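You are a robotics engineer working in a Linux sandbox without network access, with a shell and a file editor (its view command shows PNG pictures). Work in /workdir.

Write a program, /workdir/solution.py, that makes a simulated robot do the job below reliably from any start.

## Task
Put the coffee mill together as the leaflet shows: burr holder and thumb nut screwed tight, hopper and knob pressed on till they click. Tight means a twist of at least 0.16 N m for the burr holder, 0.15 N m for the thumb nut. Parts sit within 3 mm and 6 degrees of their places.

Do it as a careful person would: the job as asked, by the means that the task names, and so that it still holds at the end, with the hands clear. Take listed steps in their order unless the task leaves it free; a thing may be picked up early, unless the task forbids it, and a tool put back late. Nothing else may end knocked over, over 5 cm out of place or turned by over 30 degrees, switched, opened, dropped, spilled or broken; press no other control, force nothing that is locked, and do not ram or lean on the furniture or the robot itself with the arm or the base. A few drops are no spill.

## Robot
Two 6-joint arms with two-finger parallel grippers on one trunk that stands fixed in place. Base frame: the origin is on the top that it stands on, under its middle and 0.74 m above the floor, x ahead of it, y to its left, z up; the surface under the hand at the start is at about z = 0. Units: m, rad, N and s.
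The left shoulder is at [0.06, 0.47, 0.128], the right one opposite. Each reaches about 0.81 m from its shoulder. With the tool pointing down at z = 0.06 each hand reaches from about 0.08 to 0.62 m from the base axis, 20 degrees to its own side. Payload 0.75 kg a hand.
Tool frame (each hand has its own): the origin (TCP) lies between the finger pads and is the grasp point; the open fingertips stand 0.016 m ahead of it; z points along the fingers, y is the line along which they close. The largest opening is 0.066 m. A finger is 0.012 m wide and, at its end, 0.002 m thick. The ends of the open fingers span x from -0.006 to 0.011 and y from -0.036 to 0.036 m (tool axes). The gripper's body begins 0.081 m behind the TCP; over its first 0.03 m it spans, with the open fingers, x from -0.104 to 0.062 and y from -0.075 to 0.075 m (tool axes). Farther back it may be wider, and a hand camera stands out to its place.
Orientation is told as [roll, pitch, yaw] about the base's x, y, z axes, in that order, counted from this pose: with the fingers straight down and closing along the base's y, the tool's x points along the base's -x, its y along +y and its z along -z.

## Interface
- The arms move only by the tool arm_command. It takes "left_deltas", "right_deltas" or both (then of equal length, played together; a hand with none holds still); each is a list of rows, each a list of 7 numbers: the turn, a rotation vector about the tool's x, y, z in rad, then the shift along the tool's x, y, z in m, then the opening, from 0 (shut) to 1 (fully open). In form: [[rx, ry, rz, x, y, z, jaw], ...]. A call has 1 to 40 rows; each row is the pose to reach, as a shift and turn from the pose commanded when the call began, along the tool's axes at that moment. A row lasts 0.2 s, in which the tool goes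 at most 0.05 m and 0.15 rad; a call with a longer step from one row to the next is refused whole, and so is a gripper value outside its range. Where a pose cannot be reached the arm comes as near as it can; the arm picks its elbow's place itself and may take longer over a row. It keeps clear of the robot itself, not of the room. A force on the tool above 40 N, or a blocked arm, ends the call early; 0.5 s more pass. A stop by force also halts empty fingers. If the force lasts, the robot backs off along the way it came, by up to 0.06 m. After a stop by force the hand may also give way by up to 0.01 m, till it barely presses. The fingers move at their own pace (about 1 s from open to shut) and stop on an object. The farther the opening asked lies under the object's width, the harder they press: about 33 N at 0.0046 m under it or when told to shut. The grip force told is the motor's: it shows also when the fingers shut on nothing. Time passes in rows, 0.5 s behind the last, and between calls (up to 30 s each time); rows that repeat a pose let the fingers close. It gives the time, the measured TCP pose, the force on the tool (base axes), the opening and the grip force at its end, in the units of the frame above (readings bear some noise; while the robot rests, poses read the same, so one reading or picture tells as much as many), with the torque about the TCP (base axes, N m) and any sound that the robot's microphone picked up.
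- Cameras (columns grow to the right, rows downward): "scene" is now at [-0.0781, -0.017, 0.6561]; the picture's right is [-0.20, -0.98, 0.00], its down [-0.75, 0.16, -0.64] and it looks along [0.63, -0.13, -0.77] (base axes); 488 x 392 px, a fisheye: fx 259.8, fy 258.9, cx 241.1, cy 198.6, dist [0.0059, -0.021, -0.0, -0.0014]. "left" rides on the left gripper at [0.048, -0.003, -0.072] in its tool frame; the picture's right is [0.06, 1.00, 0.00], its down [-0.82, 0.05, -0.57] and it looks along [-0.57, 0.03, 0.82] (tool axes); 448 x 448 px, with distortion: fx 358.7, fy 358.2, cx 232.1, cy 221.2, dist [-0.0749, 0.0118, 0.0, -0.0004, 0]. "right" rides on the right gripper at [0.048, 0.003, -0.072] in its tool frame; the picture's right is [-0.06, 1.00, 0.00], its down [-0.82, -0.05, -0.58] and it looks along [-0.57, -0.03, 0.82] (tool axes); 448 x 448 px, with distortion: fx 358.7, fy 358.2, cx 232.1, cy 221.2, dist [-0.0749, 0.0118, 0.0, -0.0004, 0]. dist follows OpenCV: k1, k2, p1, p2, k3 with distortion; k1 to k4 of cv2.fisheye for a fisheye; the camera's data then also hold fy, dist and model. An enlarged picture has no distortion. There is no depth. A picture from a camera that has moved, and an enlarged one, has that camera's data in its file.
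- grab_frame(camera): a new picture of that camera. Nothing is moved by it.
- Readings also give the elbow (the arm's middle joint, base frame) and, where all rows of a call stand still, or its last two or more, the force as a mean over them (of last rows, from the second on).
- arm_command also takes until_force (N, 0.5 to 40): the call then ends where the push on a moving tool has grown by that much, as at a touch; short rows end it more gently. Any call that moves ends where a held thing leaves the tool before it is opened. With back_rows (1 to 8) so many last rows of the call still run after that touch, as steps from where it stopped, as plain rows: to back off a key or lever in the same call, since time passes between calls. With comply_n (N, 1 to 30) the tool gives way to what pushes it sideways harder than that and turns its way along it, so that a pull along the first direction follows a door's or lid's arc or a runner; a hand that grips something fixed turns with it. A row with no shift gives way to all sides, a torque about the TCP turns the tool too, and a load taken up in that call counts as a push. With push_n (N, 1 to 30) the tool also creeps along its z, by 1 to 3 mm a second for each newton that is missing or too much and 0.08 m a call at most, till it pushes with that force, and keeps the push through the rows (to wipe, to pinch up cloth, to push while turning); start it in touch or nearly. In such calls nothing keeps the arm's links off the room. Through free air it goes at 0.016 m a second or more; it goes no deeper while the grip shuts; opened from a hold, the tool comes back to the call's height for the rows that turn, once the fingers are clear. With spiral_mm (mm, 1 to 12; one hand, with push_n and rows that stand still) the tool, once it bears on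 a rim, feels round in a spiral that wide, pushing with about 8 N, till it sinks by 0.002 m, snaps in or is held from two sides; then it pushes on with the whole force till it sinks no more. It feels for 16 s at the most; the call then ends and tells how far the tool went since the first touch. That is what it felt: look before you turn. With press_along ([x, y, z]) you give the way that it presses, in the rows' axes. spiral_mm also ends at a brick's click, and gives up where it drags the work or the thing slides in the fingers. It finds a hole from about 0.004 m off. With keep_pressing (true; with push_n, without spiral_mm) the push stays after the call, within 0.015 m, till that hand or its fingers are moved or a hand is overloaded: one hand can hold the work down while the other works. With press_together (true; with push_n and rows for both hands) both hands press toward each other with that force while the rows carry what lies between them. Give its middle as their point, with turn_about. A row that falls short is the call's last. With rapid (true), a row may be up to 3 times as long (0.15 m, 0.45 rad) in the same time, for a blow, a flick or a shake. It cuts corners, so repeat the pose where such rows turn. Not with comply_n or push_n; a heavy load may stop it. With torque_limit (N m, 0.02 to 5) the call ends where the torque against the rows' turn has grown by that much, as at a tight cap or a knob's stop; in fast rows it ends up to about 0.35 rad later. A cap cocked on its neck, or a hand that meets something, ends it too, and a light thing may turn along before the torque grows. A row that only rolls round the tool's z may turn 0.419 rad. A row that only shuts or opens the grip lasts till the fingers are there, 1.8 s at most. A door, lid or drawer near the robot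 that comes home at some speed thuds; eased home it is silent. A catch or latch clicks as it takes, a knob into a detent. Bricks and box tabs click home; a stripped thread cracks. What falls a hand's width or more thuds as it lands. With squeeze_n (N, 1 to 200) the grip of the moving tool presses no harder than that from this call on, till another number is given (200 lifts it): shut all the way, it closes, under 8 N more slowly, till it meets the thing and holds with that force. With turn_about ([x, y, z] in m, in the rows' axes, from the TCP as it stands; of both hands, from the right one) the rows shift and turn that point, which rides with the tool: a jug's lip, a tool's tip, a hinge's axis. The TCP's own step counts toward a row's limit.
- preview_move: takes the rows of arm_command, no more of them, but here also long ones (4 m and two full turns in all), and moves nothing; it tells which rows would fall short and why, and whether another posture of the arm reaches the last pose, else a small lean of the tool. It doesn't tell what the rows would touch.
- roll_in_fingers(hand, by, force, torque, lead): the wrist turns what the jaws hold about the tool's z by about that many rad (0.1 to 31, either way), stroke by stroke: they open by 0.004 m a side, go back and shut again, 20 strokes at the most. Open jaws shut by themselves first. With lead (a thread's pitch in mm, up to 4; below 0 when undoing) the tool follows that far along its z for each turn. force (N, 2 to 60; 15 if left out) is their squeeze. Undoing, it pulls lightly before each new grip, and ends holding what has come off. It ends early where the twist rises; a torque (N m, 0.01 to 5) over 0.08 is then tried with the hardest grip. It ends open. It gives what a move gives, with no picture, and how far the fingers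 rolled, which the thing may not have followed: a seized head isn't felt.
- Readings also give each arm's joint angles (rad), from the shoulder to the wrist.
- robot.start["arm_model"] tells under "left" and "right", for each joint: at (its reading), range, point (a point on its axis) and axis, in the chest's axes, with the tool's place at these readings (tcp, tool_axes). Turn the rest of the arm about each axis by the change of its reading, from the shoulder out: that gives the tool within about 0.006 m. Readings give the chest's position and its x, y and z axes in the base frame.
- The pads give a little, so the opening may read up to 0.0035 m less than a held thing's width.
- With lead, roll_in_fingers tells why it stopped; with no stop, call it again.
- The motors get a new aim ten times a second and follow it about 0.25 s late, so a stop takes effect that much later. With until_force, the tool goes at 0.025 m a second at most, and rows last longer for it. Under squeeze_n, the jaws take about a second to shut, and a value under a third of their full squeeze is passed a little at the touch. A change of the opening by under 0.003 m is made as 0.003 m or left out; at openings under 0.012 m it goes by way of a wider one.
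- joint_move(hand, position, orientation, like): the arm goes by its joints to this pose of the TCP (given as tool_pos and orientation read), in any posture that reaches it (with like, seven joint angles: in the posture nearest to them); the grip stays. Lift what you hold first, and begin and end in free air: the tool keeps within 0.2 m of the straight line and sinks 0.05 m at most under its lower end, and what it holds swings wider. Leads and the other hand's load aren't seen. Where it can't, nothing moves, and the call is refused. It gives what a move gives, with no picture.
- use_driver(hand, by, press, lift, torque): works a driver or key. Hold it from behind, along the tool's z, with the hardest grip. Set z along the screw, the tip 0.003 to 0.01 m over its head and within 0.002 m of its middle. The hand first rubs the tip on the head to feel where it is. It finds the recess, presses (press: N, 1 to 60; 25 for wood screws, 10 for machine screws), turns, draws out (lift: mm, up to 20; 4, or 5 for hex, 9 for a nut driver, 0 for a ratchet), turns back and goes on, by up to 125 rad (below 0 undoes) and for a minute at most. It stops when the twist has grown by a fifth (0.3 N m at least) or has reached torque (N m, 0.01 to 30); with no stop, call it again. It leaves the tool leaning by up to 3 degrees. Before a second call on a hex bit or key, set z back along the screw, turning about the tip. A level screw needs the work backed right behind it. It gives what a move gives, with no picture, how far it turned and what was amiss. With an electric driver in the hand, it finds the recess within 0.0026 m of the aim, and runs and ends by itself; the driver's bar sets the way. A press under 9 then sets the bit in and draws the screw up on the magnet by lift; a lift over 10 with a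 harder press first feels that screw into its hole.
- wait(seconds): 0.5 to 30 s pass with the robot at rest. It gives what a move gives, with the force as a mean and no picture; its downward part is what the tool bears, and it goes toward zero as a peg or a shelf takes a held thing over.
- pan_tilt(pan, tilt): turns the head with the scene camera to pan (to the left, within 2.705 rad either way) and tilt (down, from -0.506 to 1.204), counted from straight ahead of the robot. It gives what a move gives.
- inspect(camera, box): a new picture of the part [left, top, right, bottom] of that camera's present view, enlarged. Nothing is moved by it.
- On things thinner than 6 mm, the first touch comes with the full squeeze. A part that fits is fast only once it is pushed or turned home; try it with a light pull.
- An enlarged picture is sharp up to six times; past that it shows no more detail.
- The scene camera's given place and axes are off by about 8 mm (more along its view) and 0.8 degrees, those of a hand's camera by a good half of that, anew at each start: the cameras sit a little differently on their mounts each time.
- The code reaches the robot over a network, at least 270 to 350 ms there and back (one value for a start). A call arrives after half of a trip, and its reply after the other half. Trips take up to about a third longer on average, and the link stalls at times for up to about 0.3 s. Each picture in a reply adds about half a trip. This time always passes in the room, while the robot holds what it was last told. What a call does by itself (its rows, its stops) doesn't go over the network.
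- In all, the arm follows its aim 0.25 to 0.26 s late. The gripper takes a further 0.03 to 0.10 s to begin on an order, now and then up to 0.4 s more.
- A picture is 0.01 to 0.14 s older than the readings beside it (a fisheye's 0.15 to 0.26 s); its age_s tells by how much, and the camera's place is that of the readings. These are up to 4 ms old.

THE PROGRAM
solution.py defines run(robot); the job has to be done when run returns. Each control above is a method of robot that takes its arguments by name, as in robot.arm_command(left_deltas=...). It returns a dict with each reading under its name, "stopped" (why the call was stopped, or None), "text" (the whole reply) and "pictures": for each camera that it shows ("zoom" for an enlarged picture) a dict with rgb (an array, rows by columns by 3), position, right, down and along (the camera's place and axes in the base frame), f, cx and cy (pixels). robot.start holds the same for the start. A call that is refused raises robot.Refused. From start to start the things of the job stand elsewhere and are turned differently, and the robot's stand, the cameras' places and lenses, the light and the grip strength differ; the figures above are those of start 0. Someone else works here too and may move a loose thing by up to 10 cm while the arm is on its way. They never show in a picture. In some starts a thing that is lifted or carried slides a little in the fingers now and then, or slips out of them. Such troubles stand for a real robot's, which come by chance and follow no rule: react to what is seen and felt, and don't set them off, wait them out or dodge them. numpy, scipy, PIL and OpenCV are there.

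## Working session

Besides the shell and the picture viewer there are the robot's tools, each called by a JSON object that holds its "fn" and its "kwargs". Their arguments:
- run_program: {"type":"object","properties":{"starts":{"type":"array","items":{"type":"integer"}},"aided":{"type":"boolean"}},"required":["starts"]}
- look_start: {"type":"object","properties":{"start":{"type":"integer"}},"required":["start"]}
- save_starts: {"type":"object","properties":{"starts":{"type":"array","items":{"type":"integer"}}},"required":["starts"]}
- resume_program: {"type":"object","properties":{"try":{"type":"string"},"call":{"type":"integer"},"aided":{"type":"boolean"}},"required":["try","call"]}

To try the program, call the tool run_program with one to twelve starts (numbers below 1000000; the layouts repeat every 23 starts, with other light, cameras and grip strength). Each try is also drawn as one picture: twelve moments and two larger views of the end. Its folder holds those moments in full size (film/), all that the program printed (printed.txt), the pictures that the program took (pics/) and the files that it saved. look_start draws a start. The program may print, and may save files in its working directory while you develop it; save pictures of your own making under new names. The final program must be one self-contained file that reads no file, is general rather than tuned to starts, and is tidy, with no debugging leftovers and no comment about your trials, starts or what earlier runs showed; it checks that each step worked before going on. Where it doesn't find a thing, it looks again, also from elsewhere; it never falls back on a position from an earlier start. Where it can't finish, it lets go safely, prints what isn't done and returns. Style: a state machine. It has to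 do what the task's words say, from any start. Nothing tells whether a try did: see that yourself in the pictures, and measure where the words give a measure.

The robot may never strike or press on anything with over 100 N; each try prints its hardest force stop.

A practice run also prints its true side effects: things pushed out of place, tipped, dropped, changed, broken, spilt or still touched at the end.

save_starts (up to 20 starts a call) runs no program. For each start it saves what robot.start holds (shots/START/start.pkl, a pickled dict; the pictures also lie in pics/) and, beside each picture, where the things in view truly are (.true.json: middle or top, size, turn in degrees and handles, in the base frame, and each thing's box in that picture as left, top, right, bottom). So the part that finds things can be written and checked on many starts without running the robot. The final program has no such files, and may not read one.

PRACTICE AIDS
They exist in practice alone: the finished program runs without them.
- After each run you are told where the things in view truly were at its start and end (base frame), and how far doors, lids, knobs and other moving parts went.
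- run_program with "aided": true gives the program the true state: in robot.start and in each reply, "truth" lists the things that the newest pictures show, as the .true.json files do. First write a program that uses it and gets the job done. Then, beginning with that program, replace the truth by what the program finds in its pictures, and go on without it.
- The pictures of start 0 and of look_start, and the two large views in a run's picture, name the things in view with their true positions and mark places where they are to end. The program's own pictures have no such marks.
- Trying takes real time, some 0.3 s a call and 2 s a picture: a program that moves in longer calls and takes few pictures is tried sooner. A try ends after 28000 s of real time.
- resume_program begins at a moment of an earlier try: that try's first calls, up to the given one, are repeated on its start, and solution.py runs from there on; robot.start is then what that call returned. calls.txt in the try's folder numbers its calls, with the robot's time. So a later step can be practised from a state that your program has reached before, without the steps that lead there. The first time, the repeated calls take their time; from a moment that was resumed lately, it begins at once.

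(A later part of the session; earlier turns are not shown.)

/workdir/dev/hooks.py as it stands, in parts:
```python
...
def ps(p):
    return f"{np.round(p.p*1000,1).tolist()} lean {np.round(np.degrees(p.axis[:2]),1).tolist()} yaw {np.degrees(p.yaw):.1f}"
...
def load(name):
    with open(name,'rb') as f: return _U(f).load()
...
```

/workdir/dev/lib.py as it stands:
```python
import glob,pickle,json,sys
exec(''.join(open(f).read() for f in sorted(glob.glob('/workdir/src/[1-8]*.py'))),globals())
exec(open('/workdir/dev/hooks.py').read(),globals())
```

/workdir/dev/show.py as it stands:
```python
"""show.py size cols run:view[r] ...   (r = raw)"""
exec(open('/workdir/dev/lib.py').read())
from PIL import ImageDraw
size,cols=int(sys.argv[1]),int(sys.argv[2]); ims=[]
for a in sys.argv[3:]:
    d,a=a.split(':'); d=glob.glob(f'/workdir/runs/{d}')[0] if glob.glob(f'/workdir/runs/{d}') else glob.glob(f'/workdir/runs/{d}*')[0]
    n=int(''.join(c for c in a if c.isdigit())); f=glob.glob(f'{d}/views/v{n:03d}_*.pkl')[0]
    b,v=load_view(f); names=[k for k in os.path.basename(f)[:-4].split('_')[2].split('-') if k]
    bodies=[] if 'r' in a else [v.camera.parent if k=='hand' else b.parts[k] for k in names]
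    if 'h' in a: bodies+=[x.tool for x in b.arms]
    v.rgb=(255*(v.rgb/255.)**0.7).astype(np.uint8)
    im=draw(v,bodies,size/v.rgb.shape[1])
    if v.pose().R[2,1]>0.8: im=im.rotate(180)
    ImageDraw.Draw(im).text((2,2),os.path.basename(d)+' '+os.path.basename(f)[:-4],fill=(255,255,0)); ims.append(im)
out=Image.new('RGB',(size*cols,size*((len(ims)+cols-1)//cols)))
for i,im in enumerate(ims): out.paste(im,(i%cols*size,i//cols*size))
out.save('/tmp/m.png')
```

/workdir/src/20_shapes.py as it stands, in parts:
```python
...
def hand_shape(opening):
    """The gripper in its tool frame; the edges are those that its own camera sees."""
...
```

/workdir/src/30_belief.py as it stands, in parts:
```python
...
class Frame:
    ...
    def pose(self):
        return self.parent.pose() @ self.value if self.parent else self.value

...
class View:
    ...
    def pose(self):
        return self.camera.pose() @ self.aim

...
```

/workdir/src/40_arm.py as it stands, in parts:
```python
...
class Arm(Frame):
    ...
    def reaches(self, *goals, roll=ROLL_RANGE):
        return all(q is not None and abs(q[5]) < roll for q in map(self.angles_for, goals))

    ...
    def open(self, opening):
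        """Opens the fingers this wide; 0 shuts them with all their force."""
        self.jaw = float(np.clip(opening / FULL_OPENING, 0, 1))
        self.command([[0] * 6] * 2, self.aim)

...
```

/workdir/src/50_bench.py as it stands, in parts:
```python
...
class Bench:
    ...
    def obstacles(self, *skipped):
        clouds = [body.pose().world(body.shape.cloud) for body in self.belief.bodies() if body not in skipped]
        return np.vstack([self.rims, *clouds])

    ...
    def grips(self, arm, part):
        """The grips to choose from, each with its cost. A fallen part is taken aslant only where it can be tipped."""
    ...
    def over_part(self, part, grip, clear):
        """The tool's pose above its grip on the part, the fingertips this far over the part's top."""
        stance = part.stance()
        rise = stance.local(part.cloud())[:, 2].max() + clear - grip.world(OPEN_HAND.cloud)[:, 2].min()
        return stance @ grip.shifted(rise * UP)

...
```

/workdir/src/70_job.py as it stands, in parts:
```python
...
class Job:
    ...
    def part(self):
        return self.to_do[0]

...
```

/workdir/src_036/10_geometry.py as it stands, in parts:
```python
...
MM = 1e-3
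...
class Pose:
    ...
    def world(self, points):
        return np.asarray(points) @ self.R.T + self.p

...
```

{"fn": "run_program", "kwargs": {"starts": [4,5,7,10,11,12], "aided": true}}

```text
start 4: the program ran to its end; ended at 1416 s after 544 calls; force stops 0; side effects: none; picture: runs/037_start4/film.png
truly, at the start (base frame, m): coffee mill jar middle [0.364, -0.103, 0.036], turned 170.0 degrees; mill spindle middle [0.383, -0.355, 0.045], turned 76.0 degrees; ring burr middle [0.367, 0.166, 0.015], turned 118.0 degrees; mill crank middle [0.287, -0.384, 0.017], turned -100.0 degrees; burr holder middle [0.278, 0.085, 0.019], turned 88.0 degrees; mill hopper middle [0.359, -0.442, 0.029], turned 76.0 degrees; thumb nut middle [0.368, 0.079, 0.013], turned 88.0 degrees; crank knob middle [0.278, 0.175, 0.021], turned 88.0 degrees; dish tray middle [0.321, 0.126, 0.006], turned -92.0 degrees; leaflet middle [0.573, -0.087, 0.133], turned -93.0 degrees; checked tea towel middle [0.309, 0.495, 0.021], its own corners [[0.298, 0.499, 0.001], [0.382, 0.561, 0.001], [0.266, 0.584, 0.001], [0.289, 0.328, 0.001]], 29% lying open; dish tray middle [0.328, -0.393, 0.006], turned -104.0 degrees
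truly, at the end (base frame, m): coffee mill jar middle [0.159, 0.002, 0.036], turned 13.0 degrees; mill spindle middle [0.159, 0.002, 0.118], turned -30.0 degrees; ring burr middle [0.159, 0.003, 0.087], turned 61.0 degrees; mill crank middle [0.259, -0.343, 0.015], turned -110.0 degrees; burr holder middle [0.159, 0.002, 0.074], turned -119.0 degrees; mill hopper middle [0.159, 0.002, 0.102], turned 78.0 degrees; thumb nut middle [0.368, 0.079, 0.013], turned 88.0 degrees; crank knob middle [0.278, 0.175, 0.021], turned 88.0 degrees; dish tray middle [0.327, -0.393, 0.006], turned -104.0 degrees; dish tray middle [0.321, 0.126, 0.006], turned -92.0 degrees; checked tea towel middle [0.309, 0.495, 0.021], its own corners [[0.298, 0.499, 0.001], [0.382, 0.561, 0.001], [0.266, 0.584, 0.001], [0.289, 0.328, 0.001]], 29% lying open; leaflet middle [0.573, -0.087, 0.133], turned -93.0 degrees
insert: the jar has left the right hand
insert: the holder has left the left hand
insert: the spindle has left the right hand
check: the spindle does not sit right
insert: the ring has left the left hand
insert: the ring has left the left hand
insert: the hopper has left the right hand
insert: the crank has left the right hand
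prepare: no hand can take the crank
prepare: no hand can take the crank
prepare: no hand can take the crank
prepare: no hand can take the crank
prepare: no hand can take the crank
prepare: no hand can take the crank
prepare: no hand can take the crank
prepare: no hand can take the crank
prepare: no hand can take the crank
prepare: no hand can take the crank
prepare: no hand can take the crank
prepare: no hand can take the crank
Not done: crank, nut, knob

start 5: the program ran to its end; ended at 1694 s after 620 calls; force stops 0; side effects: none; picture: runs/037_start5/film.png
truly, at the start (base frame, m): coffee mill jar middle [0.294, -0.104, 0.036], turned 131.0 degrees; mill spindle middle [0.374, -0.308, 0.045], turned 85.0 degrees; ring burr middle [0.36, 0.144, 0.015], turned 131.0 degrees; mill crank middle [0.282, -0.35, 0.017], turned -91.0 degrees; burr holder middle [0.29, 0.046, 0.019], turned 101.0 degrees; mill hopper middle [0.362, -0.397, 0.029], turned 85.0 degrees; thumb nut middle [0.379, 0.059, 0.013], turned 101.0 degrees; crank knob middle [0.271, 0.134, 0.021], turned 101.0 degrees; dish tray middle [0.324, 0.095, 0.006], turned -79.0 degrees; leaflet middle [0.556, -0.09, 0.133], turned -94.0 degrees; dish tray middle [0.324, -0.353, 0.006], turned -95.0 degrees; checked tea towel middle [0.309, 0.494, 0.021], its own corners [[0.298, 0.499, 0.001], [0.382, 0.561, 0.001], [0.266, 0.584, 0.001], [0.289, 0.328, 0.001]], 29% lying open
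truly, at the end (base frame, m): coffee mill jar middle [0.159, -0.001, 0.036], turned 10.0 degrees; mill spindle middle [0.158, -0.002, 0.118], turned 168.0 degrees; ring burr middle [0.159, -0.001, 0.087], turned -177.0 degrees; mill crank middle [0.149, -0.043, 0.143], turned -102.0 degrees; burr holder middle [0.159, -0.001, 0.074], turned 3.0 degrees; mill hopper middle [0.159, -0.001, 0.102], turned 96.0 degrees; thumb nut middle [0.402, 0.089, 0.016], turned -16.0 degrees; crank knob middle [0.271, 0.134, 0.021], turned 101.0 degrees; dish tray middle [0.324, -0.353, 0.006], turned -95.0 degrees; checked tea towel middle [0.309, 0.494, 0.021], its own corners [[0.298, 0.499, 0.001], [0.382, 0.561, 0.001], [0.266, 0.584, 0.001], [0.289, 0.328, 0.001]], 29% lying open; dish tray middle [0.324, 0.095, 0.006], turned -79.0 degrees; leaflet middle [0.556, -0.09, 0.133], turned -94.0 degrees
insert: the jar has left the right hand
insert: the holder has left the left hand
insert: the spindle has left the right hand
insert: the ring has left the left hand
insert: the hopper has left the right hand
set_down: the hopper has to be taken anew
set_down: the hopper has to be taken anew
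set_down: the hopper has to be taken anew
insert: the crank has left the right hand
insert: the nut has left the left hand
prepare: no hand can take the nut
prepare: no hand can take the nut
prepare: no hand can take the nut
prepare: no hand can take the nut
prepare: no hand can take the nut
prepare: no hand can take the nut
prepare: no hand can take the nut
prepare: no hand can take the nut
prepare: no hand can take the nut
prepare: no hand can take the nut
prepare: no hand can take the nut
prepare: no hand can take the nut
Not done: nut, knob

start 7: the program ran to its end; ended at 1968 s after 778 calls; force stops 0; side effects: none; picture: runs/037_start7/film.png
truly, at the start (base frame, m): coffee mill jar middle [0.292, -0.106, 0.036], turned 33.0 degrees; mill spindle middle [0.352, -0.311, 0.045], turned 92.0 degrees; ring burr middle [0.391, 0.113, 0.015], turned 99.0 degrees; mill crank middle [0.266, -0.365, 0.017], turned -84.0 degrees; burr holder middle [0.28, 0.066, 0.019], turned 69.0 degrees; mill hopper middle [0.352, -0.401, 0.029], turned 92.0 degrees; thumb nut middle [0.363, 0.031, 0.013], turned 69.0 degrees; crank knob middle [0.31, 0.151, 0.021], turned 69.0 degrees; dish tray middle [0.334, 0.09, 0.006], turned -111.0 degrees; leaflet middle [0.582, -0.048, 0.133], turned -91.0 degrees; dish tray middle [0.309, -0.362, 0.006], turned -88.0 degrees
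truly, at the end (base frame, m): coffee mill jar middle [0.163, 0.002, 0.036], turned -65.0 degrees; mill spindle middle [0.164, 0.002, 0.118], turned -92.0 degrees; ring burr middle [0.163, 0.002, 0.087], turned 118.0 degrees; mill crank middle [0.206, 0.005, 0.146], turned 4.0 degrees; burr holder middle [0.163, 0.002, 0.074], turned -62.0 degrees; mill hopper middle [0.163, 0.002, 0.102], turned 78.0 degrees; thumb nut middle [0.165, 0.002, 0.156], turned 154.0 degrees; crank knob middle [0.245, 0.008, 0.155], turned 150.0 degrees; dish tray middle [0.309, -0.362, 0.006], turned -88.0 degrees; checked tea towel middle [0.309, 0.495, 0.021], its own corners [[0.298, 0.499, 0.001], [0.382, 0.561, 0.001], [0.266, 0.584, 0.001], [0.289, 0.328, 0.001]], 29% lying open; dish tray middle [0.334, 0.09, 0.006], turned -111.0 degrees; leaflet middle [0.582, -0.048, 0.133], turned -91.0 degrees
insert: the jar has left the right hand
insert: the holder has left the left hand
insert: the spindle has left the right hand
insert: the ring has left the left hand
insert: the hopper has left the right hand
insert: the crank has left the right hand
insert: the nut has left the left hand
insert: the knob has left the left hand
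The mill is put together.

start 10: the program ran to its end; ended at 2133 s after 892 calls; force stops 0; side effects: none; picture: runs/037_start10/film.png
truly, at the start (base frame, m): coffee mill jar middle [0.276, -0.106, 0.036], turned 48.0 degrees; mill spindle middle [0.367, -0.298, 0.045], turned 95.0 degrees; ring burr middle [0.362, 0.214, 0.015], turned 122.0 degrees; mill crank middle [0.284, -0.356, 0.017], turned -81.0 degrees; burr holder middle [0.277, 0.128, 0.019], turned 92.0 degrees; mill hopper middle [0.372, -0.388, 0.029], turned 95.0 degrees; thumb nut middle [0.367, 0.127, 0.013], turned 92.0 degrees; crank knob middle [0.272, 0.218, 0.021], turned 92.0 degrees; dish tray middle [0.318, 0.171, 0.006], turned -88.0 degrees; leaflet middle [0.597, -0.071, 0.133], turned -88.0 degrees; dish tray middle [0.326, -0.352, 0.006], turned -85.0 degrees
truly, at the end (base frame, m): coffee mill jar middle [0.157, -0.002, 0.036], turned -94.0 degrees; mill spindle middle [0.157, -0.002, 0.118], turned -97.0 degrees; ring burr middle [0.157, -0.003, 0.087], turned 128.0 degrees; mill crank middle [0.199, -0.003, 0.147], turned -1.0 degrees; burr holder middle [0.157, -0.002, 0.074], turned -52.0 degrees; mill hopper middle [0.157, -0.002, 0.102], turned 76.0 degrees; thumb nut middle [0.158, -0.002, 0.156], turned 149.0 degrees; crank knob middle [0.238, -0.004, 0.155], turned 113.0 degrees; dish tray middle [0.326, -0.352, 0.006], turned -85.0 degrees; dish tray middle [0.318, 0.171, 0.006], turned -88.0 degrees; checked tea towel middle [0.309, 0.544, 0.021], its own corners [[0.298, 0.549, 0.001], [0.382, 0.611, 0.001], [0.266, 0.634, 0.001], [0.289, 0.378, 0.001]], 29% lying open; leaflet middle [0.597, -0.071, 0.133], turned -88.0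 degrees
insert: the jar has left the right hand
insert: the holder has left the left hand
insert: the spindle has left the right hand
set_down: the spindle has to be taken anew
set_down: the spindle has to be taken anew
insert: the ring has left the left hand
insert: the hopper has left the right hand
insert: the hopper does not go in
insert: the crank has left the right hand
insert: the nut has left the left hand
insert: the knob has left the left hand
The mill is put together.

start 11: the program ran to its end; ended at 2027 s after 869 calls; force stops 0; side effects: none; picture: runs/037_start11/film.png
truly, at the start (base frame, m): coffee mill jar middle [0.303, -0.156, 0.036], turned -113.0 degrees; mill spindle middle [0.38, -0.361, 0.045], turned 90.0 degrees; ring burr middle [0.38, 0.099, 0.015], turned 107.0 degrees; mill crank middle [0.293, -0.411, 0.017], turned -86.0 degrees; burr holder middle [0.277, 0.036, 0.019], turned 77.0 degrees; mill hopper middle [0.376, -0.45, 0.029], turned 90.0 degrees; thumb nut middle [0.364, 0.014, 0.013], turned 77.0 degrees; crank knob middle [0.294, 0.125, 0.021], turned 77.0 degrees; dish tray middle [0.327, 0.068, 0.006], turned -103.0 degrees; dish tray middle [0.335, -0.41, 0.006], turned -90.0 degrees; leaflet middle [0.591, -0.129, 0.133], turned -99.0 degrees; checked tea towel middle [0.309, 0.444, 0.021], its own corners [[0.298, 0.449, 0.001], [0.382, 0.511, 0.001], [0.266, 0.534, 0.001], [0.289, 0.278, 0.001]], 29% lying open
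truly, at the end (base frame, m): coffee mill jar middle [0.155, 0.002, 0.036], turned 123.0 degrees; mill spindle middle [0.156, 0.002, 0.118], turned 172.0 degrees; ring burr middle [0.155, 0.002, 0.087], turned 80.0 degrees; mill crank middle [0.197, 0.001, 0.147], turned -2.0 degrees; burr holder middle [0.155, 0.002, 0.074], turned 80.0 degrees; mill hopper middle [0.155, 0.002, 0.102], turned 57.0 degrees; thumb nut middle [0.156, 0.002, 0.155], turned 148.0 degrees; crank knob middle [0.236, -0.001, 0.156], turned 136.0 degrees; dish tray middle [0.335, -0.41, 0.006], turned -90.0 degrees; checked tea towel middle [0.309, 0.444, 0.021], its own corners [[0.298, 0.449, 0.001], [0.382, 0.511, 0.001], [0.266, 0.534, 0.001], [0.289, 0.278, 0.001]], 29% lying open; dish tray middle [0.327, 0.068, 0.006], turned -103.0 degrees; leaflet middle [0.591, -0.129, 0.133], turned -99.0 degrees
insert: the jar has left the right hand
insert: the holder has left the left hand
insert: the ring has left the left hand
insert: the hopper has left the right hand
insert: the crank has left the right hand
insert: the nut has left the left hand
insert: the knob has left the left hand
The mill is put together.

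start 12: the program ran to its end; ended at 2019 s after 836 calls; force stops 0; side effects: none; picture: runs/037_start12/film.png
truly, at the start (base frame, m): coffee mill jar middle [0.321, -0.179, 0.036], turned -6.0 degrees; mill spindle middle [0.393, -0.359, 0.045], turned 75.0 degrees; ring burr middle [0.387, 0.112, 0.015], turned 114.0 degrees; mill crank middle [0.296, -0.385, 0.017], turned -101.0 degrees; burr holder middle [0.291, 0.038, 0.019], turned 84.0 degrees; mill hopper middle [0.367, -0.445, 0.029], turned 75.0 degrees; thumb nut middle [0.38, 0.025, 0.013], turned 84.0 degrees; crank knob middle [0.298, 0.128, 0.021], turned 84.0 degrees; dish tray middle [0.338, 0.075, 0.006], turned -96.0 degrees; dish tray middle [0.337, -0.396, 0.006], turned -105.0 degrees; leaflet middle [0.591, -0.07, 0.133], turned -88.0 degrees; checked tea towel middle [0.309, 0.495, 0.021], its own corners [[0.298, 0.499, 0.001], [0.382, 0.561, 0.001], [0.266, 0.584, 0.001], [0.289, 0.328, 0.001]], 29% lying open
truly, at the end (base frame, m): coffee mill jar middle [0.16, 0.001, 0.036], turned 158.0 degrees; mill spindle middle [0.161, 0.001, 0.118], turned 83.0 degrees; ring burr middle [0.16, 0.001, 0.087], turned 63.0 degrees; mill crank middle [0.203, 0.0, 0.146], turned -1.0 degrees; burr holder middle [0.16, 0.001, 0.074], turned -117.0 degrees; mill hopper middle [0.16, 0.001, 0.102], turned 66.0 degrees; thumb nut middle [0.162, 0.001, 0.156], turned 149.0 degrees; crank knob middle [0.242, -0.001, 0.155], turned 145.0 degrees; dish tray middle [0.337, -0.396, 0.006], turned -105.0 degrees; checked tea towel middle [0.309, 0.495, 0.021], its own corners [[0.298, 0.499, 0.001], [0.382, 0.561, 0.001], [0.266, 0.584, 0.001], [0.289, 0.328, 0.001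]], 29% lying open; dish tray middle [0.338, 0.075, 0.006], turned -96.0 degrees; leaflet middle [0.591, -0.07, 0.133], turned -88.0 degrees
pick: not in its place any more: jar
insert: the jar has left the right hand
insert: the holder has left the left hand
insert: the spindle has turned in the right hand
set_down: the spindle has to be taken anew
insert: the ring has left the left hand
insert: the hopper has left the right hand
insert: the crank has left the right hand
insert: the nut has left the left hand
insert: the knob has left the left hand
The mill is put together.
```

```bash
cd /workdir; for s in 4 5 7 10 11 12; do echo == $s; grep "XDROP\|RESULT\|TROUBLE\|finds\|set down" runs/037_start$s/log.txt | grep -v "has left\|no hand can" | cut -c1-200 | awk '!/RESULT/ || (p!=$0)' | grep -v "finds" | cut -c1-150 | tail -n +1 | head -60; done
```

```text
== 4
[ 44  121.2] XDROP jar [241.0, -41.2, 15.4] lean [0.4, 0.4] yaw -27.0
[ 47  126.6] RESULT jar False [242. -40.  51.] lean 0 truth [ 364. -104.   36.] 0
[ 50  136.8] RESULT jar True [293. -65.  35.] lean 0 truth [293. -69.  36.] 0
[ 52  148.6] RESULT jar True [291. -64.  35.] lean 0 truth [293. -69.  36.] 0
[105  264.3] XDROP holder [275.1, 88.2, 27.6] lean [-0.4, -0.3] yaw -90.6
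[109  269.6] RESULT holder False [275.  88.  42.] lean 1 truth [278.  86.  19.] 0
[112  279.8] RESULT holder True [274.  88.  19.] lean 1 truth [278.  86.  19.] 0
[114  297.4] RESULT holder True [274.  89.  20.] lean 0 truth [278.  86.  19.] 0
[207  543.9] XDROP spindle [337.2, -276.4, 128.2] lean [-0.7, -0.2] yaw -23.7
[211  548.5] RESULT spindle False [ 337. -277.  170.] lean 1 truth [ 372. -337.   45.] 0
[214  559.3] RESULT spindle True [ 373. -333.   46.] lean 0 truth [ 372. -337.   45.] 0
[216  569.7] RESULT spindle True [ 373. -332.   46.] lean 0 truth [ 372. -337.   45.] 0
[247  636.1] TROUBLE the spindle does not sit right
[247  636.1] RESULT spindle True [155.   2. 121.] lean 1 truth [159.   2. 118.] 0
[290  721.1] XDROP ring [365.2, 168.5, 25.9] lean [-0.1, 0.4] yaw -61.1
[294  726.5] RESULT ring False [365. 168.  37.] lean 0 truth [369. 166.  15.] 0
[297  736.2] RESULT ring True [365. 169.  15.] lean 1 truth [369. 166.  15.] 0
[299  750.1] RESULT ring True [364. 169.  17.] lean 1 truth [369. 166.  15.] 0
[315  794.1] RESULT ring False [367. 167. 162.] lean 1 truth [382. 174.  15.] 0
[318  803.0] RESULT ring True [377. 178.  16.] lean 1 truth [382. 174.  15.] 0
[320  817.4] RESULT ring True [377. 178.  17.] lean 1 truth [382. 174.  15.] 0
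[384  947.4] XDROP hopper [363.8, -436.3, 25.7] lean [-0.1, 0.4] yaw 0.2
[388  952.8] RESULT hopper False [ 363. -437.   51.] lean 0 truth [ 359. -444.   29.] 0
[391  964.5] RESULT hopper True [ 362. -439.   29.] lean 0 truth [ 359. -444.   29.] 0
[393  978.1] RESULT hopper True [ 363. -440.   30.] lean 0 truth [ 359. -444.   29.] 0
[498 1234.2] XDROP crank [281.1, -295.1, 174.0] lean [-0.4, 0.2] yaw -113.6
[502 1239.2] RESULT crank False [ 266. -330.  187.] lean 0 truth [ 259. -343.   15.] 87
[505 1250.4] RESULT crank True [ 263. -342.   16.] lean 90 truth [ 259. -343.   15.] 87
[507 1286.2] RESULT crank True [ 263. -344.   14.] lean 88 truth [ 259. -343.   15.] 87
[511 1323.8] RESULT crank True [ 263. -344.   14.] lean 88 truth [ 259. -343.   15.] 87
[514 1331.7] RESULT crank True [ 263. -344.   14.] lean 88 truth [ 259. -343.   15.] 87
[517 1339.3] RESULT crank True [ 263. -344.   14.] lean 88 truth [ 259. -343.   15.] 87
[520 1346.7] RESULT crank True [ 263. -344.   14.] lean 88 truth [ 259. -343.   15.] 87
[524 1355.9] RESULT crank True [ 263. -344.   14.] lean 88 truth [ 259. -343.   15.] 87
[527 1363.7] RESULT crank True [ 263. -344.   14.] lean 88 truth [ 259. -343.   15.] 87
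[530 1371.6] RESULT crank True [ 263. -344.   14.] lean 88 truth [ 259. -343.   15.] 87
[533 1379.5] RESULT crank True [ 263. -344.   14.] lean 88 truth [ 259. -343.   15.] 87
[536 1386.6] RESULT crank True [ 263. -344.   14.] lean 88 truth [ 259. -343.   15.] 87
[539 1393.3] RESULT crank True [ 263. -344.   14.] lean 88 truth [ 259. -343.   15.] 87
[542 1400.7] RESULT crank True [ 263. -344.   14.] lean 88 truth [ 259. -343.   15.] 87
== 5
[ 45  124.8] XDROP jar [177.2, -12.7, 40.8] lean [0.3, 0.1] yaw -51.7
[ 48  130.1] RESULT jar False [177. -13.  77.] lean 0 truth [ 294. -104.   36.] 0
[ 51  140.9] RESULT jar True [209. -38.  35.] lean 0 truth [209. -40.  36.] 0
[ 53  151.8] RESULT jar True [209. -36.  34.] lean 0 truth [209. -40.  36.] 0
[101  267.1] XDROP holder [232.4, 40.6, 186.3] lean [0.1, -0.4] yaw -50.0
[105  272.3] RESULT holder False [232.  41. 201.] lean 0 truth [272.  57.  23.] 8
[108  282.4] RESULT holder True [275.  58.  19.] lean 1 truth [272.  57.  23.] 8
[110  299.4] RESULT holder True [272.  59.  23.] lean 7 truth [272.  57.  23.] 8
[197  509.1] XDROP spindle [350.1, -273.9, 126.3] lean [-0.4, -0.7] yaw -5.0
[201  513.9] RESULT spindle False [ 350. -274.  168.] lean 1 truth [ 375. -309.   45.] 0
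[204  524.3] RESULT spindle True [ 373. -308.   46.] lean 0 truth [ 375. -309.   45.] 0
[206  534.6] RESULT spindle True [ 373. -309.   46.] lean 0 truth [ 375. -309.   45.] 0
[276  664.0] XDROP ring [351.5, 135.2, 196.4] lean [-0.2, -0.0] yaw 132.9
[280  669.2] RESULT ring False [352. 135. 208.] lean 0 truth [361. 144.  15.] 0
[283  678.7] RESULT ring True [362. 144.  16.] lean 1 truth [361. 144.  15.] 0
[285  692.7] RESULT ring True [363. 143.  17.] lean 1 truth [361. 144.  15.] 0
[347  827.4] XDROP hopper [361.7, -394.6, 198.9] lean [-0.3, -0.0] yaw 0.1
[351  832.9] RESULT hopper False [ 361. -395.  224.] lean 0 truth [ 355. -299.   29.] 180
[354  843.0] RESULT hopper True [ 354. -299.   29.] lean 180 truth [ 355. -299.   29.] 180
[356  853.6] RESULT hopper True [ 354. -299.   29.] lean 180 truth [ 355. -299.   29.] 180
[373  921.6] set down [101.7, -227.2, 49.5] lean [-0.7, -0.0] yaw -149.6 F [0.6, 0.9, -1.3] T [0.05, -0.01, -0.02]
[376  927.9] TROUBLE the hopper has to be taken anew
[376  927.9] RESULT hopper True [ 101. -227.   25.] lean 179 truth [ 101. -229.   76.] 179
[378  933.6] RESULT hopper True [ 101. -227.   25.] lean 179 truth [ 101. -229.   25.] 180
[391  992.0] set down [90.8, -243.6, 29.4] lean [28.9, 49.5] yaw -30.1 F [0.3, -1.2, -0.7] T [0.11, -0.06, 0.02]
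[394  999.4] TROUBLE the hopper has to be taken anew
[394  999.4] RESULT hopper True [ 103. -223.   28.] lean 91 truth [ 103. -225.   81.] 90
[397 1011.7] RESULT hopper True [  98. -220.   28.] lean 90 truth [  98. -222.   29.] 90
[410 1071.9] set down [103.6, -224.5, -0.6] lean [0.3, 0.7] yaw 150.1 F [-0.8, -0.7, -1.1] T [0.11, -0.04, -0.08]
[413 1079.4] TROUBLE the hopper has to be taken anew
[413 1079.4] RESULT hopper True [ 104. -224.   24.] lean 1 truth [ 103. -227.   75.] 1
[416 1092.0] RESULT hopper True [ 102. -224.   25.] lean 0 truth [ 101. -225.   25.] 0
[492 1281.5] XDROP crank [285.3, -305.1, 169.6] lean [-1.2, -0.2] yaw -91.7
[496 1286.3] RESULT crank False [ 284. -345.  182.] lean 1 truth [ 286. -342.   17.] 0
[499 1298.0] RESULT crank True [ 284. -341.   16.] lean 1 truth [ 286. -342.   17.] 0
[501 1334.0] RESULT crank True [ 284. -339.   16.] lean 1 truth [ 286. -342.   17.] 0
[575 1535.7] XDROP nut [351.3, 52.6, 198.2] lean [0.5, -0.6] yaw 5.4
[579 1541.4] RESULT nut False [351.  52. 207.] lean 1 truth [402.  89.  16.] 88
[582 1555.4] RESULT nut True [402.  90.  15.] lean 89 truth [402.  89.  16.] 88
[584 1563.9] RESULT nut True [403.  88.  15.] lean 89 truth [402.  89.  16.] 88
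[588 1578.3] RESULT nut True [403.  88.  15.] lean 89 truth [402.  89.  16.] 88
[591 1587.7] RESULT nut True [403.  88.  15.] lean 89 truth [402.  89.  16.] 88
[594 1597.7] RESULT nut True [403.  88.  15.] lean 89 truth [402.  89.  16.] 88
[597 1607.4] RESULT nut True [403.  88.  15.] lean 89 truth [402.  89.  16.] 88
[600 1617.8] RESULT nut True [403.  88.  15.] lean 89 truth [402.  89.  16.] 88
[603 1627.9] RESULT nut True [403.  88.  15.] lean 89 truth [402.  89.  16.] 88
[606 1638.2] RESULT nut True [403.  88.  15.] lean 89 truth [402.  89.  16.] 88
[609 1648.4] RESULT nut True [403.  88.  15.] lean 89 truth [402.  89.  16.] 88
[612 1658.7] RESULT nut True [403.  88.  15.] lean 89 truth [402.  89.  16.] 88
[615 1668.6] RESULT nut True [403.  88.  15.] lean 89 truth [402.  89.  16.] 88
[618 1678.8] RESULT nut True [403.  88.  15.] lean 89 truth [402.  89.  16.] 88
== 7
[ 44  124.1] XDROP jar [228.3, -56.0, 15.3] lean [0.5, 0.3] yaw -28.4
[ 47  129.5] RESULT jar False [229. -57.  51.] lean 0 truth [ 292. -106.   36.] 0
[ 50  139.5] RESULT jar True [259. -80.  35.] lean 0 truth [260. -79.  36.] 0
[ 52  151.8] RESULT jar True [259. -79.  35.] lean 0 truth [260. -79.  36.] 0
[103  269.2] XDROP holder [262.0, 57.4, 106.8] lean [0.5, -0.9] yaw 77.0
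[107  274.4] RESULT holder False [262.  57. 121.] lean 1 truth [281.  67.  19.] 0
[110  284.4] RESULT holder True [278.  66.  19.] lean 0 truth [281.  67.  19.] 0
[112  301.9] RESULT holder True [278.  67.  20.] lean 1 truth [281.  67.  19.] 0
[201  533.9] XDROP spindle [330.3, -275.9, 128.5] lean [0.1, -0.1] yaw -1.0
[205  538.7] RESULT spindle False [ 330. -276.  170.] lean 0 truth [ 353. -311.   45.] 0
[208  550.2] RESULT spindle True [ 349. -311.   46.] lean 1 truth [ 353. -311.   45.] 0
[210  561.1] RESULT spindle True [ 350. -312.   46.] lean 0 truth [ 353. -311.   45.] 0
[263  674.2] XDROP ring [388.5, 111.3, 183.2] lean [-0.5, -0.0] yaw -81.7
[268  681.2] RESULT ring False [389. 111. 194.] lean 1 truth [391. 113.  15.] 0
[271  691.8] RESULT ring True [387. 112.  16.] lean 1 truth [391. 113.  15.] 0
[273  705.5] RESULT ring True [388. 112.  16.] lean 1 truth [391. 113.  15.] 0
[328  828.2] XDROP hopper [350.6, -399.5, 138.9] lean [-0.3, 0.2] yaw 0.0
[332  833.5] RESULT hopper False [ 351. -400.  164.] lean 0 truth [ 351. -402.   29.] 0
[335  844.3] RESULT hopper True [ 348. -401.   29.] lean 0 truth [ 351. -402.   29.] 0
[337  857.6] RESULT hopper True [ 349. -401.   29.] lean 0 truth [ 351. -402.   29.] 0
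[428 1092.2] XDROP crank [251.5, -290.6, 198.4] lean [-0.0, 0.3] yaw -96.2
[432 1097.2] RESULT crank False [ 248. -330.  211.] lean 0 truth [ 267. -362.   17.] 0
[435 1109.4] RESULT crank True [ 264. -362.   17.] lean 0 truth [ 267. -362.   17.] 0
[437 1145.4] RESULT crank True [ 265. -360.   15.] lean 1 truth [ 267. -362.   17.] 0
[513 1338.7] XDROP nut [362.0, 26.0, 139.5] lean [0.4, -0.5] yaw -0.2
[518 1345.2] RESULT nut False [362.  27. 147.] lean 1 truth [361.  31.  13.] 0
[521 1360.8] RESULT nut True [359.  30.  13.] lean 0 truth [361.  31.  13.] 0
[523 1370.6] RESULT nut True [361.  30.  13.] lean 1 truth [361.  31.  13.] 0
[705 1790.3] XDROP knob [286.2, 100.4, 171.1] lean [0.9, 0.3] yaw 29.7
[709 1795.1] RESULT knob False [286. 101. 188.] lean 1 truth [300. 130.  21.] 0
[712 1807.9] RESULT knob True [299. 129.  20.] lean 1 truth [300. 130.  21.] 0
[714 1816.5] RESULT knob True [300. 128.  19.] lean 0 truth [300. 130.  21.] 0
== 10
[ 45  122.8] XDROP jar [182.7, -20.2, 14.8] lean [0.4, -0.0] yaw -48.1
[ 48  128.1] RESULT jar False [183. -20.  51.] lean 0 truth [ 275. -106.   36.] 0
[ 51  138.9] RESULT jar True [210. -47.  35.] lean 0 truth [207. -49.  36.] 0
[ 53  150.4] RESULT jar True [209. -46.  35.] lean 0 truth [207. -49.  36.] 0
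[102  261.1] XDROP holder [242.6, 87.6, 112.3] lean [0.1, -0.2] yaw -75.3
[106  266.6] RESULT holder False [243.  88. 127.] lean 0 truth [264. 116.  19.] 0
[109  276.8] RESULT holder True [266. 116.  19.] lean 1 truth [264. 116.  19.] 0
[111  294.0] RESULT holder True [266. 117.  20.] lean 1 truth [264. 116.  19.] 0
[199  515.5] XDROP spindle [299.7, -204.6, 129.2] lean [0.2, 0.1] yaw -4.8
[203  520.0] RESULT spindle False [ 300. -204.  171.] lean 0 truth [ 325. -167.    8.] 98
[206  531.9] RESULT spindle True [ 330. -167.   12.] lean 97 truth [ 325. -167.    8.] 98
[208  541.0] RESULT spindle True [ 329. -167.   12.] lean 98 truth [ 325. -167.    8.] 98
[223  594.4] set down [129.0, -169.2, 14.7] lean [-56.7, -0.0] yaw -89.8 F [-0.6, -2.3, 0.9] T [0.09, 0.06, 0.0]
[226  600.4] TROUBLE the spindle has to be taken anew
[226  600.4] RESULT spindle True [  89. -169.   14.] lean 99 truth [  86. -170.   60.] 98
[228  604.4] RESULT spindle True [  89. -166.   12.] lean 98 truth [  86. -168.    8.] 98
[246  660.7] set down [97.8, -169.8, 2.9] lean [-10.8, 0.3] yaw -82.4 F [-0.7, -0.8, 0.1] T [0.04, 0.07, -0.02]
[249  667.6] TROUBLE the spindle has to be taken anew
[249  667.6] RESULT spindle True [  94. -170.   43.] lean 11 truth [  90. -172.   92.] 8
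[251  673.7] RESULT spindle True [  97. -171.   42.] lean 0 truth [  94. -171.   41.] 0
[308  785.2] XDROP ring [364.2, 212.7, 200.5] lean [-0.6, -0.0] yaw -59.0
[312  790.1] RESULT ring False [364. 213. 211.] lean 1 truth [361. 213.  15.] 0
[315  799.9] RESULT ring True [364. 212.  15.] lean 1 truth [361. 213.  15.] 0
[317  814.1] RESULT ring True [364. 213.  16.] lean 1 truth [361. 213.  15.] 0
[389  955.3] XDROP hopper [362.6, -363.3, 199.3] lean [-0.3, 0.1] yaw 0.0
[393  960.7] RESULT hopper False [ 362. -363.  224.] lean 0 truth [ 373. -387.   29.] 0
[396  971.3] RESULT hopper True [ 374. -386.   29.] lean 0 truth [ 373. -387.   29.] 0
[398  984.9] RESULT hopper True [ 375. -387.   29.] lean 0 truth [ 373. -387.   29.] 0
[456 1108.7] TROUBLE the hopper does not go in
[547 1303.8] XDROP crank [249.3, -238.1, 171.7] lean [-0.4, 0.7] yaw -99.8
[551 1308.5] RESULT crank False [ 242. -277.  185.] lean 1 truth [ 263. -312.   21.] 5
[554 1318.0] RESULT crank True [ 268. -314.   14.] lean 2 truth [ 263. -312.   21.] 5
[556 1353.7] RESULT crank True [ 265. -306.   17.] lean 9 truth [ 263. -312.   21.] 5
[634 1531.9] XDROP nut [367.8, 129.3, 125.3] lean [0.5, -0.4] yaw -1.9
[638 1536.6] RESULT nut False [368. 129. 134.] lean 1 truth [366. 132.  13.] 0
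[641 1550.4] RESULT nut True [369. 131.  13.] lean 0 truth [366. 132.  13.] 0
[643 1558.5] RESULT nut True [371. 131.  12.] lean 0 truth [366. 132.  13.] 0
[823 1970.9] XDROP knob [260.5, 121.9, 169.4] lean [1.0, 0.1] yaw 14.6
[827 1975.8] RESULT knob False [261. 122. 186.] lean 1 truth [264. 167.  21.] 0
[830 1986.2] RESULT knob True [267. 167.  20.] lean 1 truth [264. 167.  21.] 0
[832 1995.0] RESULT knob True [268. 166.  19.] lean 0 truth [264. 167.  21.] 0
== 11
[ 45  120.0] XDROP jar [254.2, -99.6, 40.9] lean [0.3, 0.3] yaw -16.0
[ 48  125.4] RESULT jar False [ 254. -100.   76.] lean 0 truth [ 302. -156.   36.] 0
[ 51  134.8] RESULT jar True [ 289. -136.   35.] lean 0 truth [ 285. -139.   36.] 0
[ 53  146.5] RESULT jar True [ 287. -134.   35.] lean 0 truth [ 285. -139.   36.] 0
[110  267.2] XDROP holder [206.0, 14.3, 111.7] lean [0.2, 0.1] yaw -67.3
[114  272.4] RESULT holder False [206.  14. 126.] lean 0 truth [218.  13.  22.] 17
[117  283.2] RESULT holder True [221.  15.  15.] lean 0 truth [218.  13.  22.] 17
[119  300.2] RESULT holder True [222.  14.  20.] lean 13 truth [218.  13.  22.] 17
[237  584.8] XDROP spindle [385.1, -357.5, 26.3] lean [-0.1, -0.0] yaw -0.4
[308  702.8] XDROP ring [382.8, 104.0, 167.7] lean [0.3, -0.3] yaw 107.6
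[312  707.9] RESULT ring False [383. 103. 179.] lean 0 truth [379. 102.  15.] 0
[315  717.9] RESULT ring True [381. 104.  16.] lean 1 truth [379. 102.  15.] 0
[317  731.6] RESULT ring True [381. 104.  17.] lean 0 truth [379. 102.  15.] 0
[381  860.0] XDROP hopper [368.9, -416.2, 198.0] lean [-0.7, -0.0] yaw -3.1
[385  865.3] RESULT hopper False [ 369. -417.  223.] lean 1 truth [ 376. -445.   29.] 0
[388  875.9] RESULT hopper True [ 380. -441.   29.] lean 0 truth [ 376. -445.   29.] 0
[390  888.8] RESULT hopper True [ 382. -442.   30.] lean 0 truth [ 376. -445.   29.] 0
[499 1140.5] XDROP crank [277.8, -319.2, 173.9] lean [-0.5, -0.1] yaw -93.0
[503 1145.3] RESULT crank False [ 275. -359.  187.] lean 1 truth [ 289. -399.   17.] 0
[506 1156.6] RESULT crank True [ 296. -395.   17.] lean 0 truth [ 289. -399.   17.] 0
[508 1192.6] RESULT crank True [ 297. -393.   16.] lean 1 truth [ 289. -399.   17.] 0
[593 1380.2] XDROP nut [368.6, 15.8, 25.4] lean [0.2, -0.0] yaw -0.9
[597 1385.3] RESULT nut False [369.  16.  34.] lean 0 truth [360.  10.  13.] 0
[600 1397.2] RESULT nut True [364.  12.  13.] lean 0 truth [360.  10.  13.] 0
[602 1406.4] RESULT nut True [365.  12.  13.] lean 1 truth [360.  10.  13.] 0
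[800 1861.7] XDROP knob [297.9, 126.0, 24.9] lean [0.6, -0.5] yaw -3.9
[804 1866.4] RESULT knob False [298. 126.  41.] lean 1 truth [294. 124.  21.] 0
[807 1879.7] RESULT knob True [298. 126.  20.] lean 0 truth [294. 124.  21.] 0
[809 1887.2] RESULT knob True [299. 125.  19.] lean 0 truth [294. 124.  21.] 0
== 12
[ 36  104.5] TROUBLE not in its place any more: jar
[ 60  158.6] XDROP jar [170.4, -24.6, 17.0] lean [0.4, -0.2] yaw -51.8
[ 63  164.3] RESULT jar False [170. -24.  53.] lean 0 truth [ 237. -195.   36.] 0
[ 66  175.1] RESULT jar True [189. -69.  35.] lean 0 truth [188. -70.  36.] 0
[ 68  186.7] RESULT jar True [188. -67.  35.] lean 0 truth [188. -70.  36.] 0
[110  283.2] XDROP holder [258.4, 29.2, 110.4] lean [0.1, -0.4] yaw -83.0
[114  288.6] RESULT holder False [258.  29. 125.] lean 0 truth [293.  41.  19.] 0
[117  298.7] RESULT holder True [291.  41.  19.] lean 0 truth [293.  41.  19.] 0
[119  315.8] RESULT holder True [291.  42.  20.] lean 1 truth [293.  41.  19.] 0
[235  596.3] XDROP spindle [393.4, -357.0, 23.4] lean [-0.1, -0.6] yaw -15.3
[239  605.9] TROUBLE the spindle has turned in the right hand
[244  633.7] set down [98.8, -229.7, 21.0] lean [-0.5, -0.7] yaw -45.0 F [0.0, -1.2, -1.5] T [-0.01, 0.03, 0.01]
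[247  640.3] TROUBLE the spindle has to be taken anew
[247  640.3] RESULT spindle True [  99. -229.   63.] lean 1 truth [  98. -230.   74.] 1
[249  647.8] RESULT spindle True [  98. -230.   42.] lean 0 truth [  98. -231.   41.] 0
[302  751.6] XDROP ring [285.9, 65.7, 199.6] lean [0.0, 0.4] yaw -88.8
[306  756.8] RESULT ring False [286.  67. 211.] lean 0 truth [373. 106.  15.] 0
[309  767.4] RESULT ring True [373. 106.  15.] lean 1 truth [373. 106.  15.] 0
[311  783.6] RESULT ring True [372. 107.  17.] lean 1 truth [373. 106.  15.] 0
[366  908.8] XDROP hopper [322.0, -335.3, 196.9] lean [0.1, 0.2] yaw 0.4
[370  914.1] RESULT hopper False [ 322. -335.  222.] lean 0 truth [ 350. -409.   29.] 0
[373  923.9] RESULT hopper True [ 352. -407.   29.] lean 0 truth [ 350. -409.   29.] 0
[375  936.0] RESULT hopper True [ 352. -407.   29.] lean 0 truth [ 350. -409.   29.] 0
[465 1137.8] XDROP crank [305.7, -343.3, 142.5] lean [0.2, 0.6] yaw -100.7
[469 1142.5] RESULT crank False [ 299. -382.  156.] lean 1 truth [ 296. -384.   17.] 0
[472 1154.2] RESULT crank True [ 298. -381.   17.] lean 0 truth [ 296. -384.   17.] 0
[474 1190.1] RESULT crank True [ 298. -380.   15.] lean 1 truth [ 296. -384.   17.] 0
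[574 1403.1] XDROP nut [376.9, 32.5, 144.6] lean [0.3, -0.0] yaw -4.3
[578 1407.7] RESULT nut False [377.  33. 154.] lean 0 truth [379.  30.  13.] 0
[581 1422.1] RESULT nut True [379.  31.  13.] lean 0 truth [379.  30.  13.] 0
[583 1431.4] RESULT nut True [380.  29.  13.] lean 1 truth [379.  30.  13.] 0
[772 1863.8] XDROP knob [301.3, 126.2, 111.8] lean [0.7, -0.2] yaw 3.5
[776 1868.4] RESULT knob False [302. 126. 128.] lean 1 truth [298. 127.  21.] 0
[779 1880.7] RESULT knob True [299. 128.  20.] lean 0 truth [298. 127.  21.] 0
[781 1888.9] RESULT knob True [300. 126.  20.] lean 0 truth [298. 127.  21.] 0
```

```bash
cd /workdir; ls runs/037_start4/views | tail -8; ls runs/037_start5/views | tail -8; grep -n -A14 "XDROP crank" runs/037_start4/log.txt | cut -c1-250;  grep -n -A14 "XDROP nut" runs/037_start5/log.txt | cut -c1-250
```

```text
v191_l_jar-holder-spindle-ring-hopper.pkl
v192_l_jar-holder-spindle-ring-hopper.pkl
v193_l_jar-holder-spindle-ring-hopper.pkl
v194_l_jar-holder-spindle-ring-hopper.pkl
v195_l_jar-holder-spindle-ring-hopper.pkl
v196_l_jar-holder-spindle-ring-hopper.pkl
v197_l_jar-holder-spindle-ring-hopper.pkl
v198_l_jar-holder-spindle-ring-hopper.pkl
v212_r_jar-holder-spindle-ring-hopper-crank.pkl
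v213_r_jar-holder-spindle-ring-hopper-crank.pkl
v214_r_jar-holder-spindle-ring-hopper-crank.pkl
v215_r_jar-holder-spindle-ring-hopper-crank.pkl
v216_r_jar-holder-spindle-ring-hopper-crank.pkl
v217_r_jar-holder-spindle-ring-hopper-crank.pkl
v218_r_jar-holder-spindle-ring-hopper-crank.pkl
v219_r_jar-holder-spindle-ring-hopper-crank.pkl
474:[498 1234.2] XDROP crank [281.1, -295.1, 174.0] lean [-0.4, 0.2] yaw -113.6
475-[499 1236.0] TROUBLE the crank has left the right hand
476-[499 1236.0] STATE RECOVER crank right cpu 370
477-[502 1239.2]     v185_l jar:0.78 holder:0.58/86 spindle:0.79 hopper:0.89 | jar:0.85 holder:0.00 spindle:0.89 hopper:0.84 gain 0.00
478-[502 1239.2] STATE CHECK crank right cpu 373
479-[502 1239.2] RESULT crank False [ 266. -330.  187.] lean 0 truth [ 259. -343.   15.] 87
480-[502 1239.2] STATE PREPARE crank right cpu 373
481-[502 1239.2] STATE SEARCH crank right cpu 373
482-[502 1239.2] travel left 1 5.0 [320.0, 300.0, 250.0] lean [0.0, 0.0] yaw 145.6
483-[503 1247.0] travel right 1 5.0 [320.0, -300.0, 250.0] lean [0.0, 0.0] yaw -145.6
484-[505 1250.4] finds crank:0.77@287,-306/90 crank:0.54@267,-297/0 crank:0.53@469,-190/171 crank:0.51@251,-385/0
485-[505 1250.4]     v186_s  spin(crank):0/0.60/0.04
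486-[505 1250.4] RESULT crank True [ 263. -342.   16.] lean 90 truth [ 259. -343.   15.] 87
487-[505 1250.4] STATE EXAMINE crank right cpu 404
488-[505 1250.4] travel right 1 5.0 [280.2, -448.6, 231.7] lean [2.0, -9.8] yaw -78.8
546:[575 1535.7] XDROP nut [351.3, 52.6, 198.2] lean [0.5, -0.6] yaw 5.4
547-[576 1537.4] TROUBLE the nut has left the left hand
548-[576 1537.4] STATE RECOVER nut left cpu 506
549-[579 1541.4]     v206_r jar:0.73 holder:0.57/84 hopper:0.85 crank:0.84 | jar:0.82 holder:0.53 hopper:0.90 crank:0.82 gain 0.02
550-[579 1541.4] STATE CHECK nut left cpu 511
551-[579 1541.4] RESULT nut False [351.  52. 207.] lean 1 truth [402.  89.  16.] 88
552-[579 1541.4] STATE PREPARE nut left cpu 511
553-[579 1541.4] STATE SEARCH nut left cpu 511
554-[579 1541.4] travel left 1 5.0 [320.0, 300.0, 250.0] lean [0.0, 0.0] yaw 145.6
555-[580 1551.1] travel right 1 5.0 [320.0, -300.0, 250.0] lean [0.0, 0.0] yaw -145.6
556-[582 1555.4] finds nut:0.75@395,92/90 nut:0.65@408,88/90
557-[582 1555.4]     v207_s knob:0.96
558-[582 1555.4] RESULT nut True [402.  90.  15.] lean 89 truth [402.  89.  16.] 88
559-[582 1555.4] STATE EXAMINE nut left cpu 516
560-[582 1555.4] travel left 1 5.0 [328.0, 158.1, 226.9] lean [-6.7, 7.4] yaw 132.1
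```

```bash
cd /workdir; cat > /tmp/t_g.py <<'E'
exec(open('/workdir/dev/lib.py').read())
for run,name in (('037_start4','crank'),('037_start5','nut')):
    job,_=load(sorted(glob.glob(f'runs/{run}/cp_*PREPARE_{name}.pkl'))[-1]); b=job.bench; part=job.part
    print(run,ps(part.pose()),ps(part.stance()))
    stance,cloud=part.stance(),hand_shape(part.spec.opening*MM).cloud
    ob=b.obstacles(part,*(a.tool for a in b.arms)); others=cKDTree(ob)
    for arm in b.arms:
        out=(stance.p-arm.shoulder)*[1,1,0]
        for grip,cost in b.grips(arm,part):
            tool,above=stance@grip,b.over_part(part,grip,10*MM)
            d,i=others.query(tool.world(cloud)); 
            print(arm.side,ps(tool),'gap',round(d.min()*1000,1),ob[i[d.argmin()]]*1000,arm.reaches(tool),arm.reaches(above))
E
python3 /tmp/t_g.py; python3 dev/show.py 600 2 037_start4:187 037_start5:208
```

```text
037_start4 [286.9, -307.8, 14.6] lean [-53.9, 19.4] yaw -109.8 [272.3, -339.8, 14.4] lean [0.0, -0.0] yaw -109.8
left [271.3, -342.6, 26.4] lean [0.0, 0.0] yaw 70.2 gap 1.9 [ 252.7  -327.42   12.  ] False False
left [273.3, -336.9, 26.4] lean [0.0, 0.0] yaw -109.8 gap 1.9 [ 252.7  -327.42   12.  ] False False
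right [271.3, -342.6, 26.4] lean [0.0, 0.0] yaw 70.2 gap 1.9 [ 252.7  -327.42   12.  ] True True
right [273.3, -336.9, 26.4] lean [0.0, 0.0] yaw -109.8 gap 1.9 [ 252.7  -327.42   12.  ] True True
037_start5 [394.6, 90.3, 15.1] lean [54.9, -16.4] yaw 73.4 [401.3, 88.3, 15.3] lean [0.0, -0.0] yaw -16.6
left [404.1, 87.5, 27.3] lean [0.0, 0.0] yaw 163.4 gap 1.6 [408.17 107.01  12.  ] True True
left [398.4, 89.2, 27.3] lean [0.0, 0.0] yaw -16.6 gap 1.6 [408.17 107.01  12.  ] True True
right [404.1, 87.5, 27.3] lean [0.0, 0.0] yaw 163.4 gap 1.6 [408.17 107.01  12.  ] False False
right [398.4, 89.2, 27.3] lean [0.0, 0.0] yaw -16.6 gap 1.6 [408.17 107.01  12.  ] False False
```

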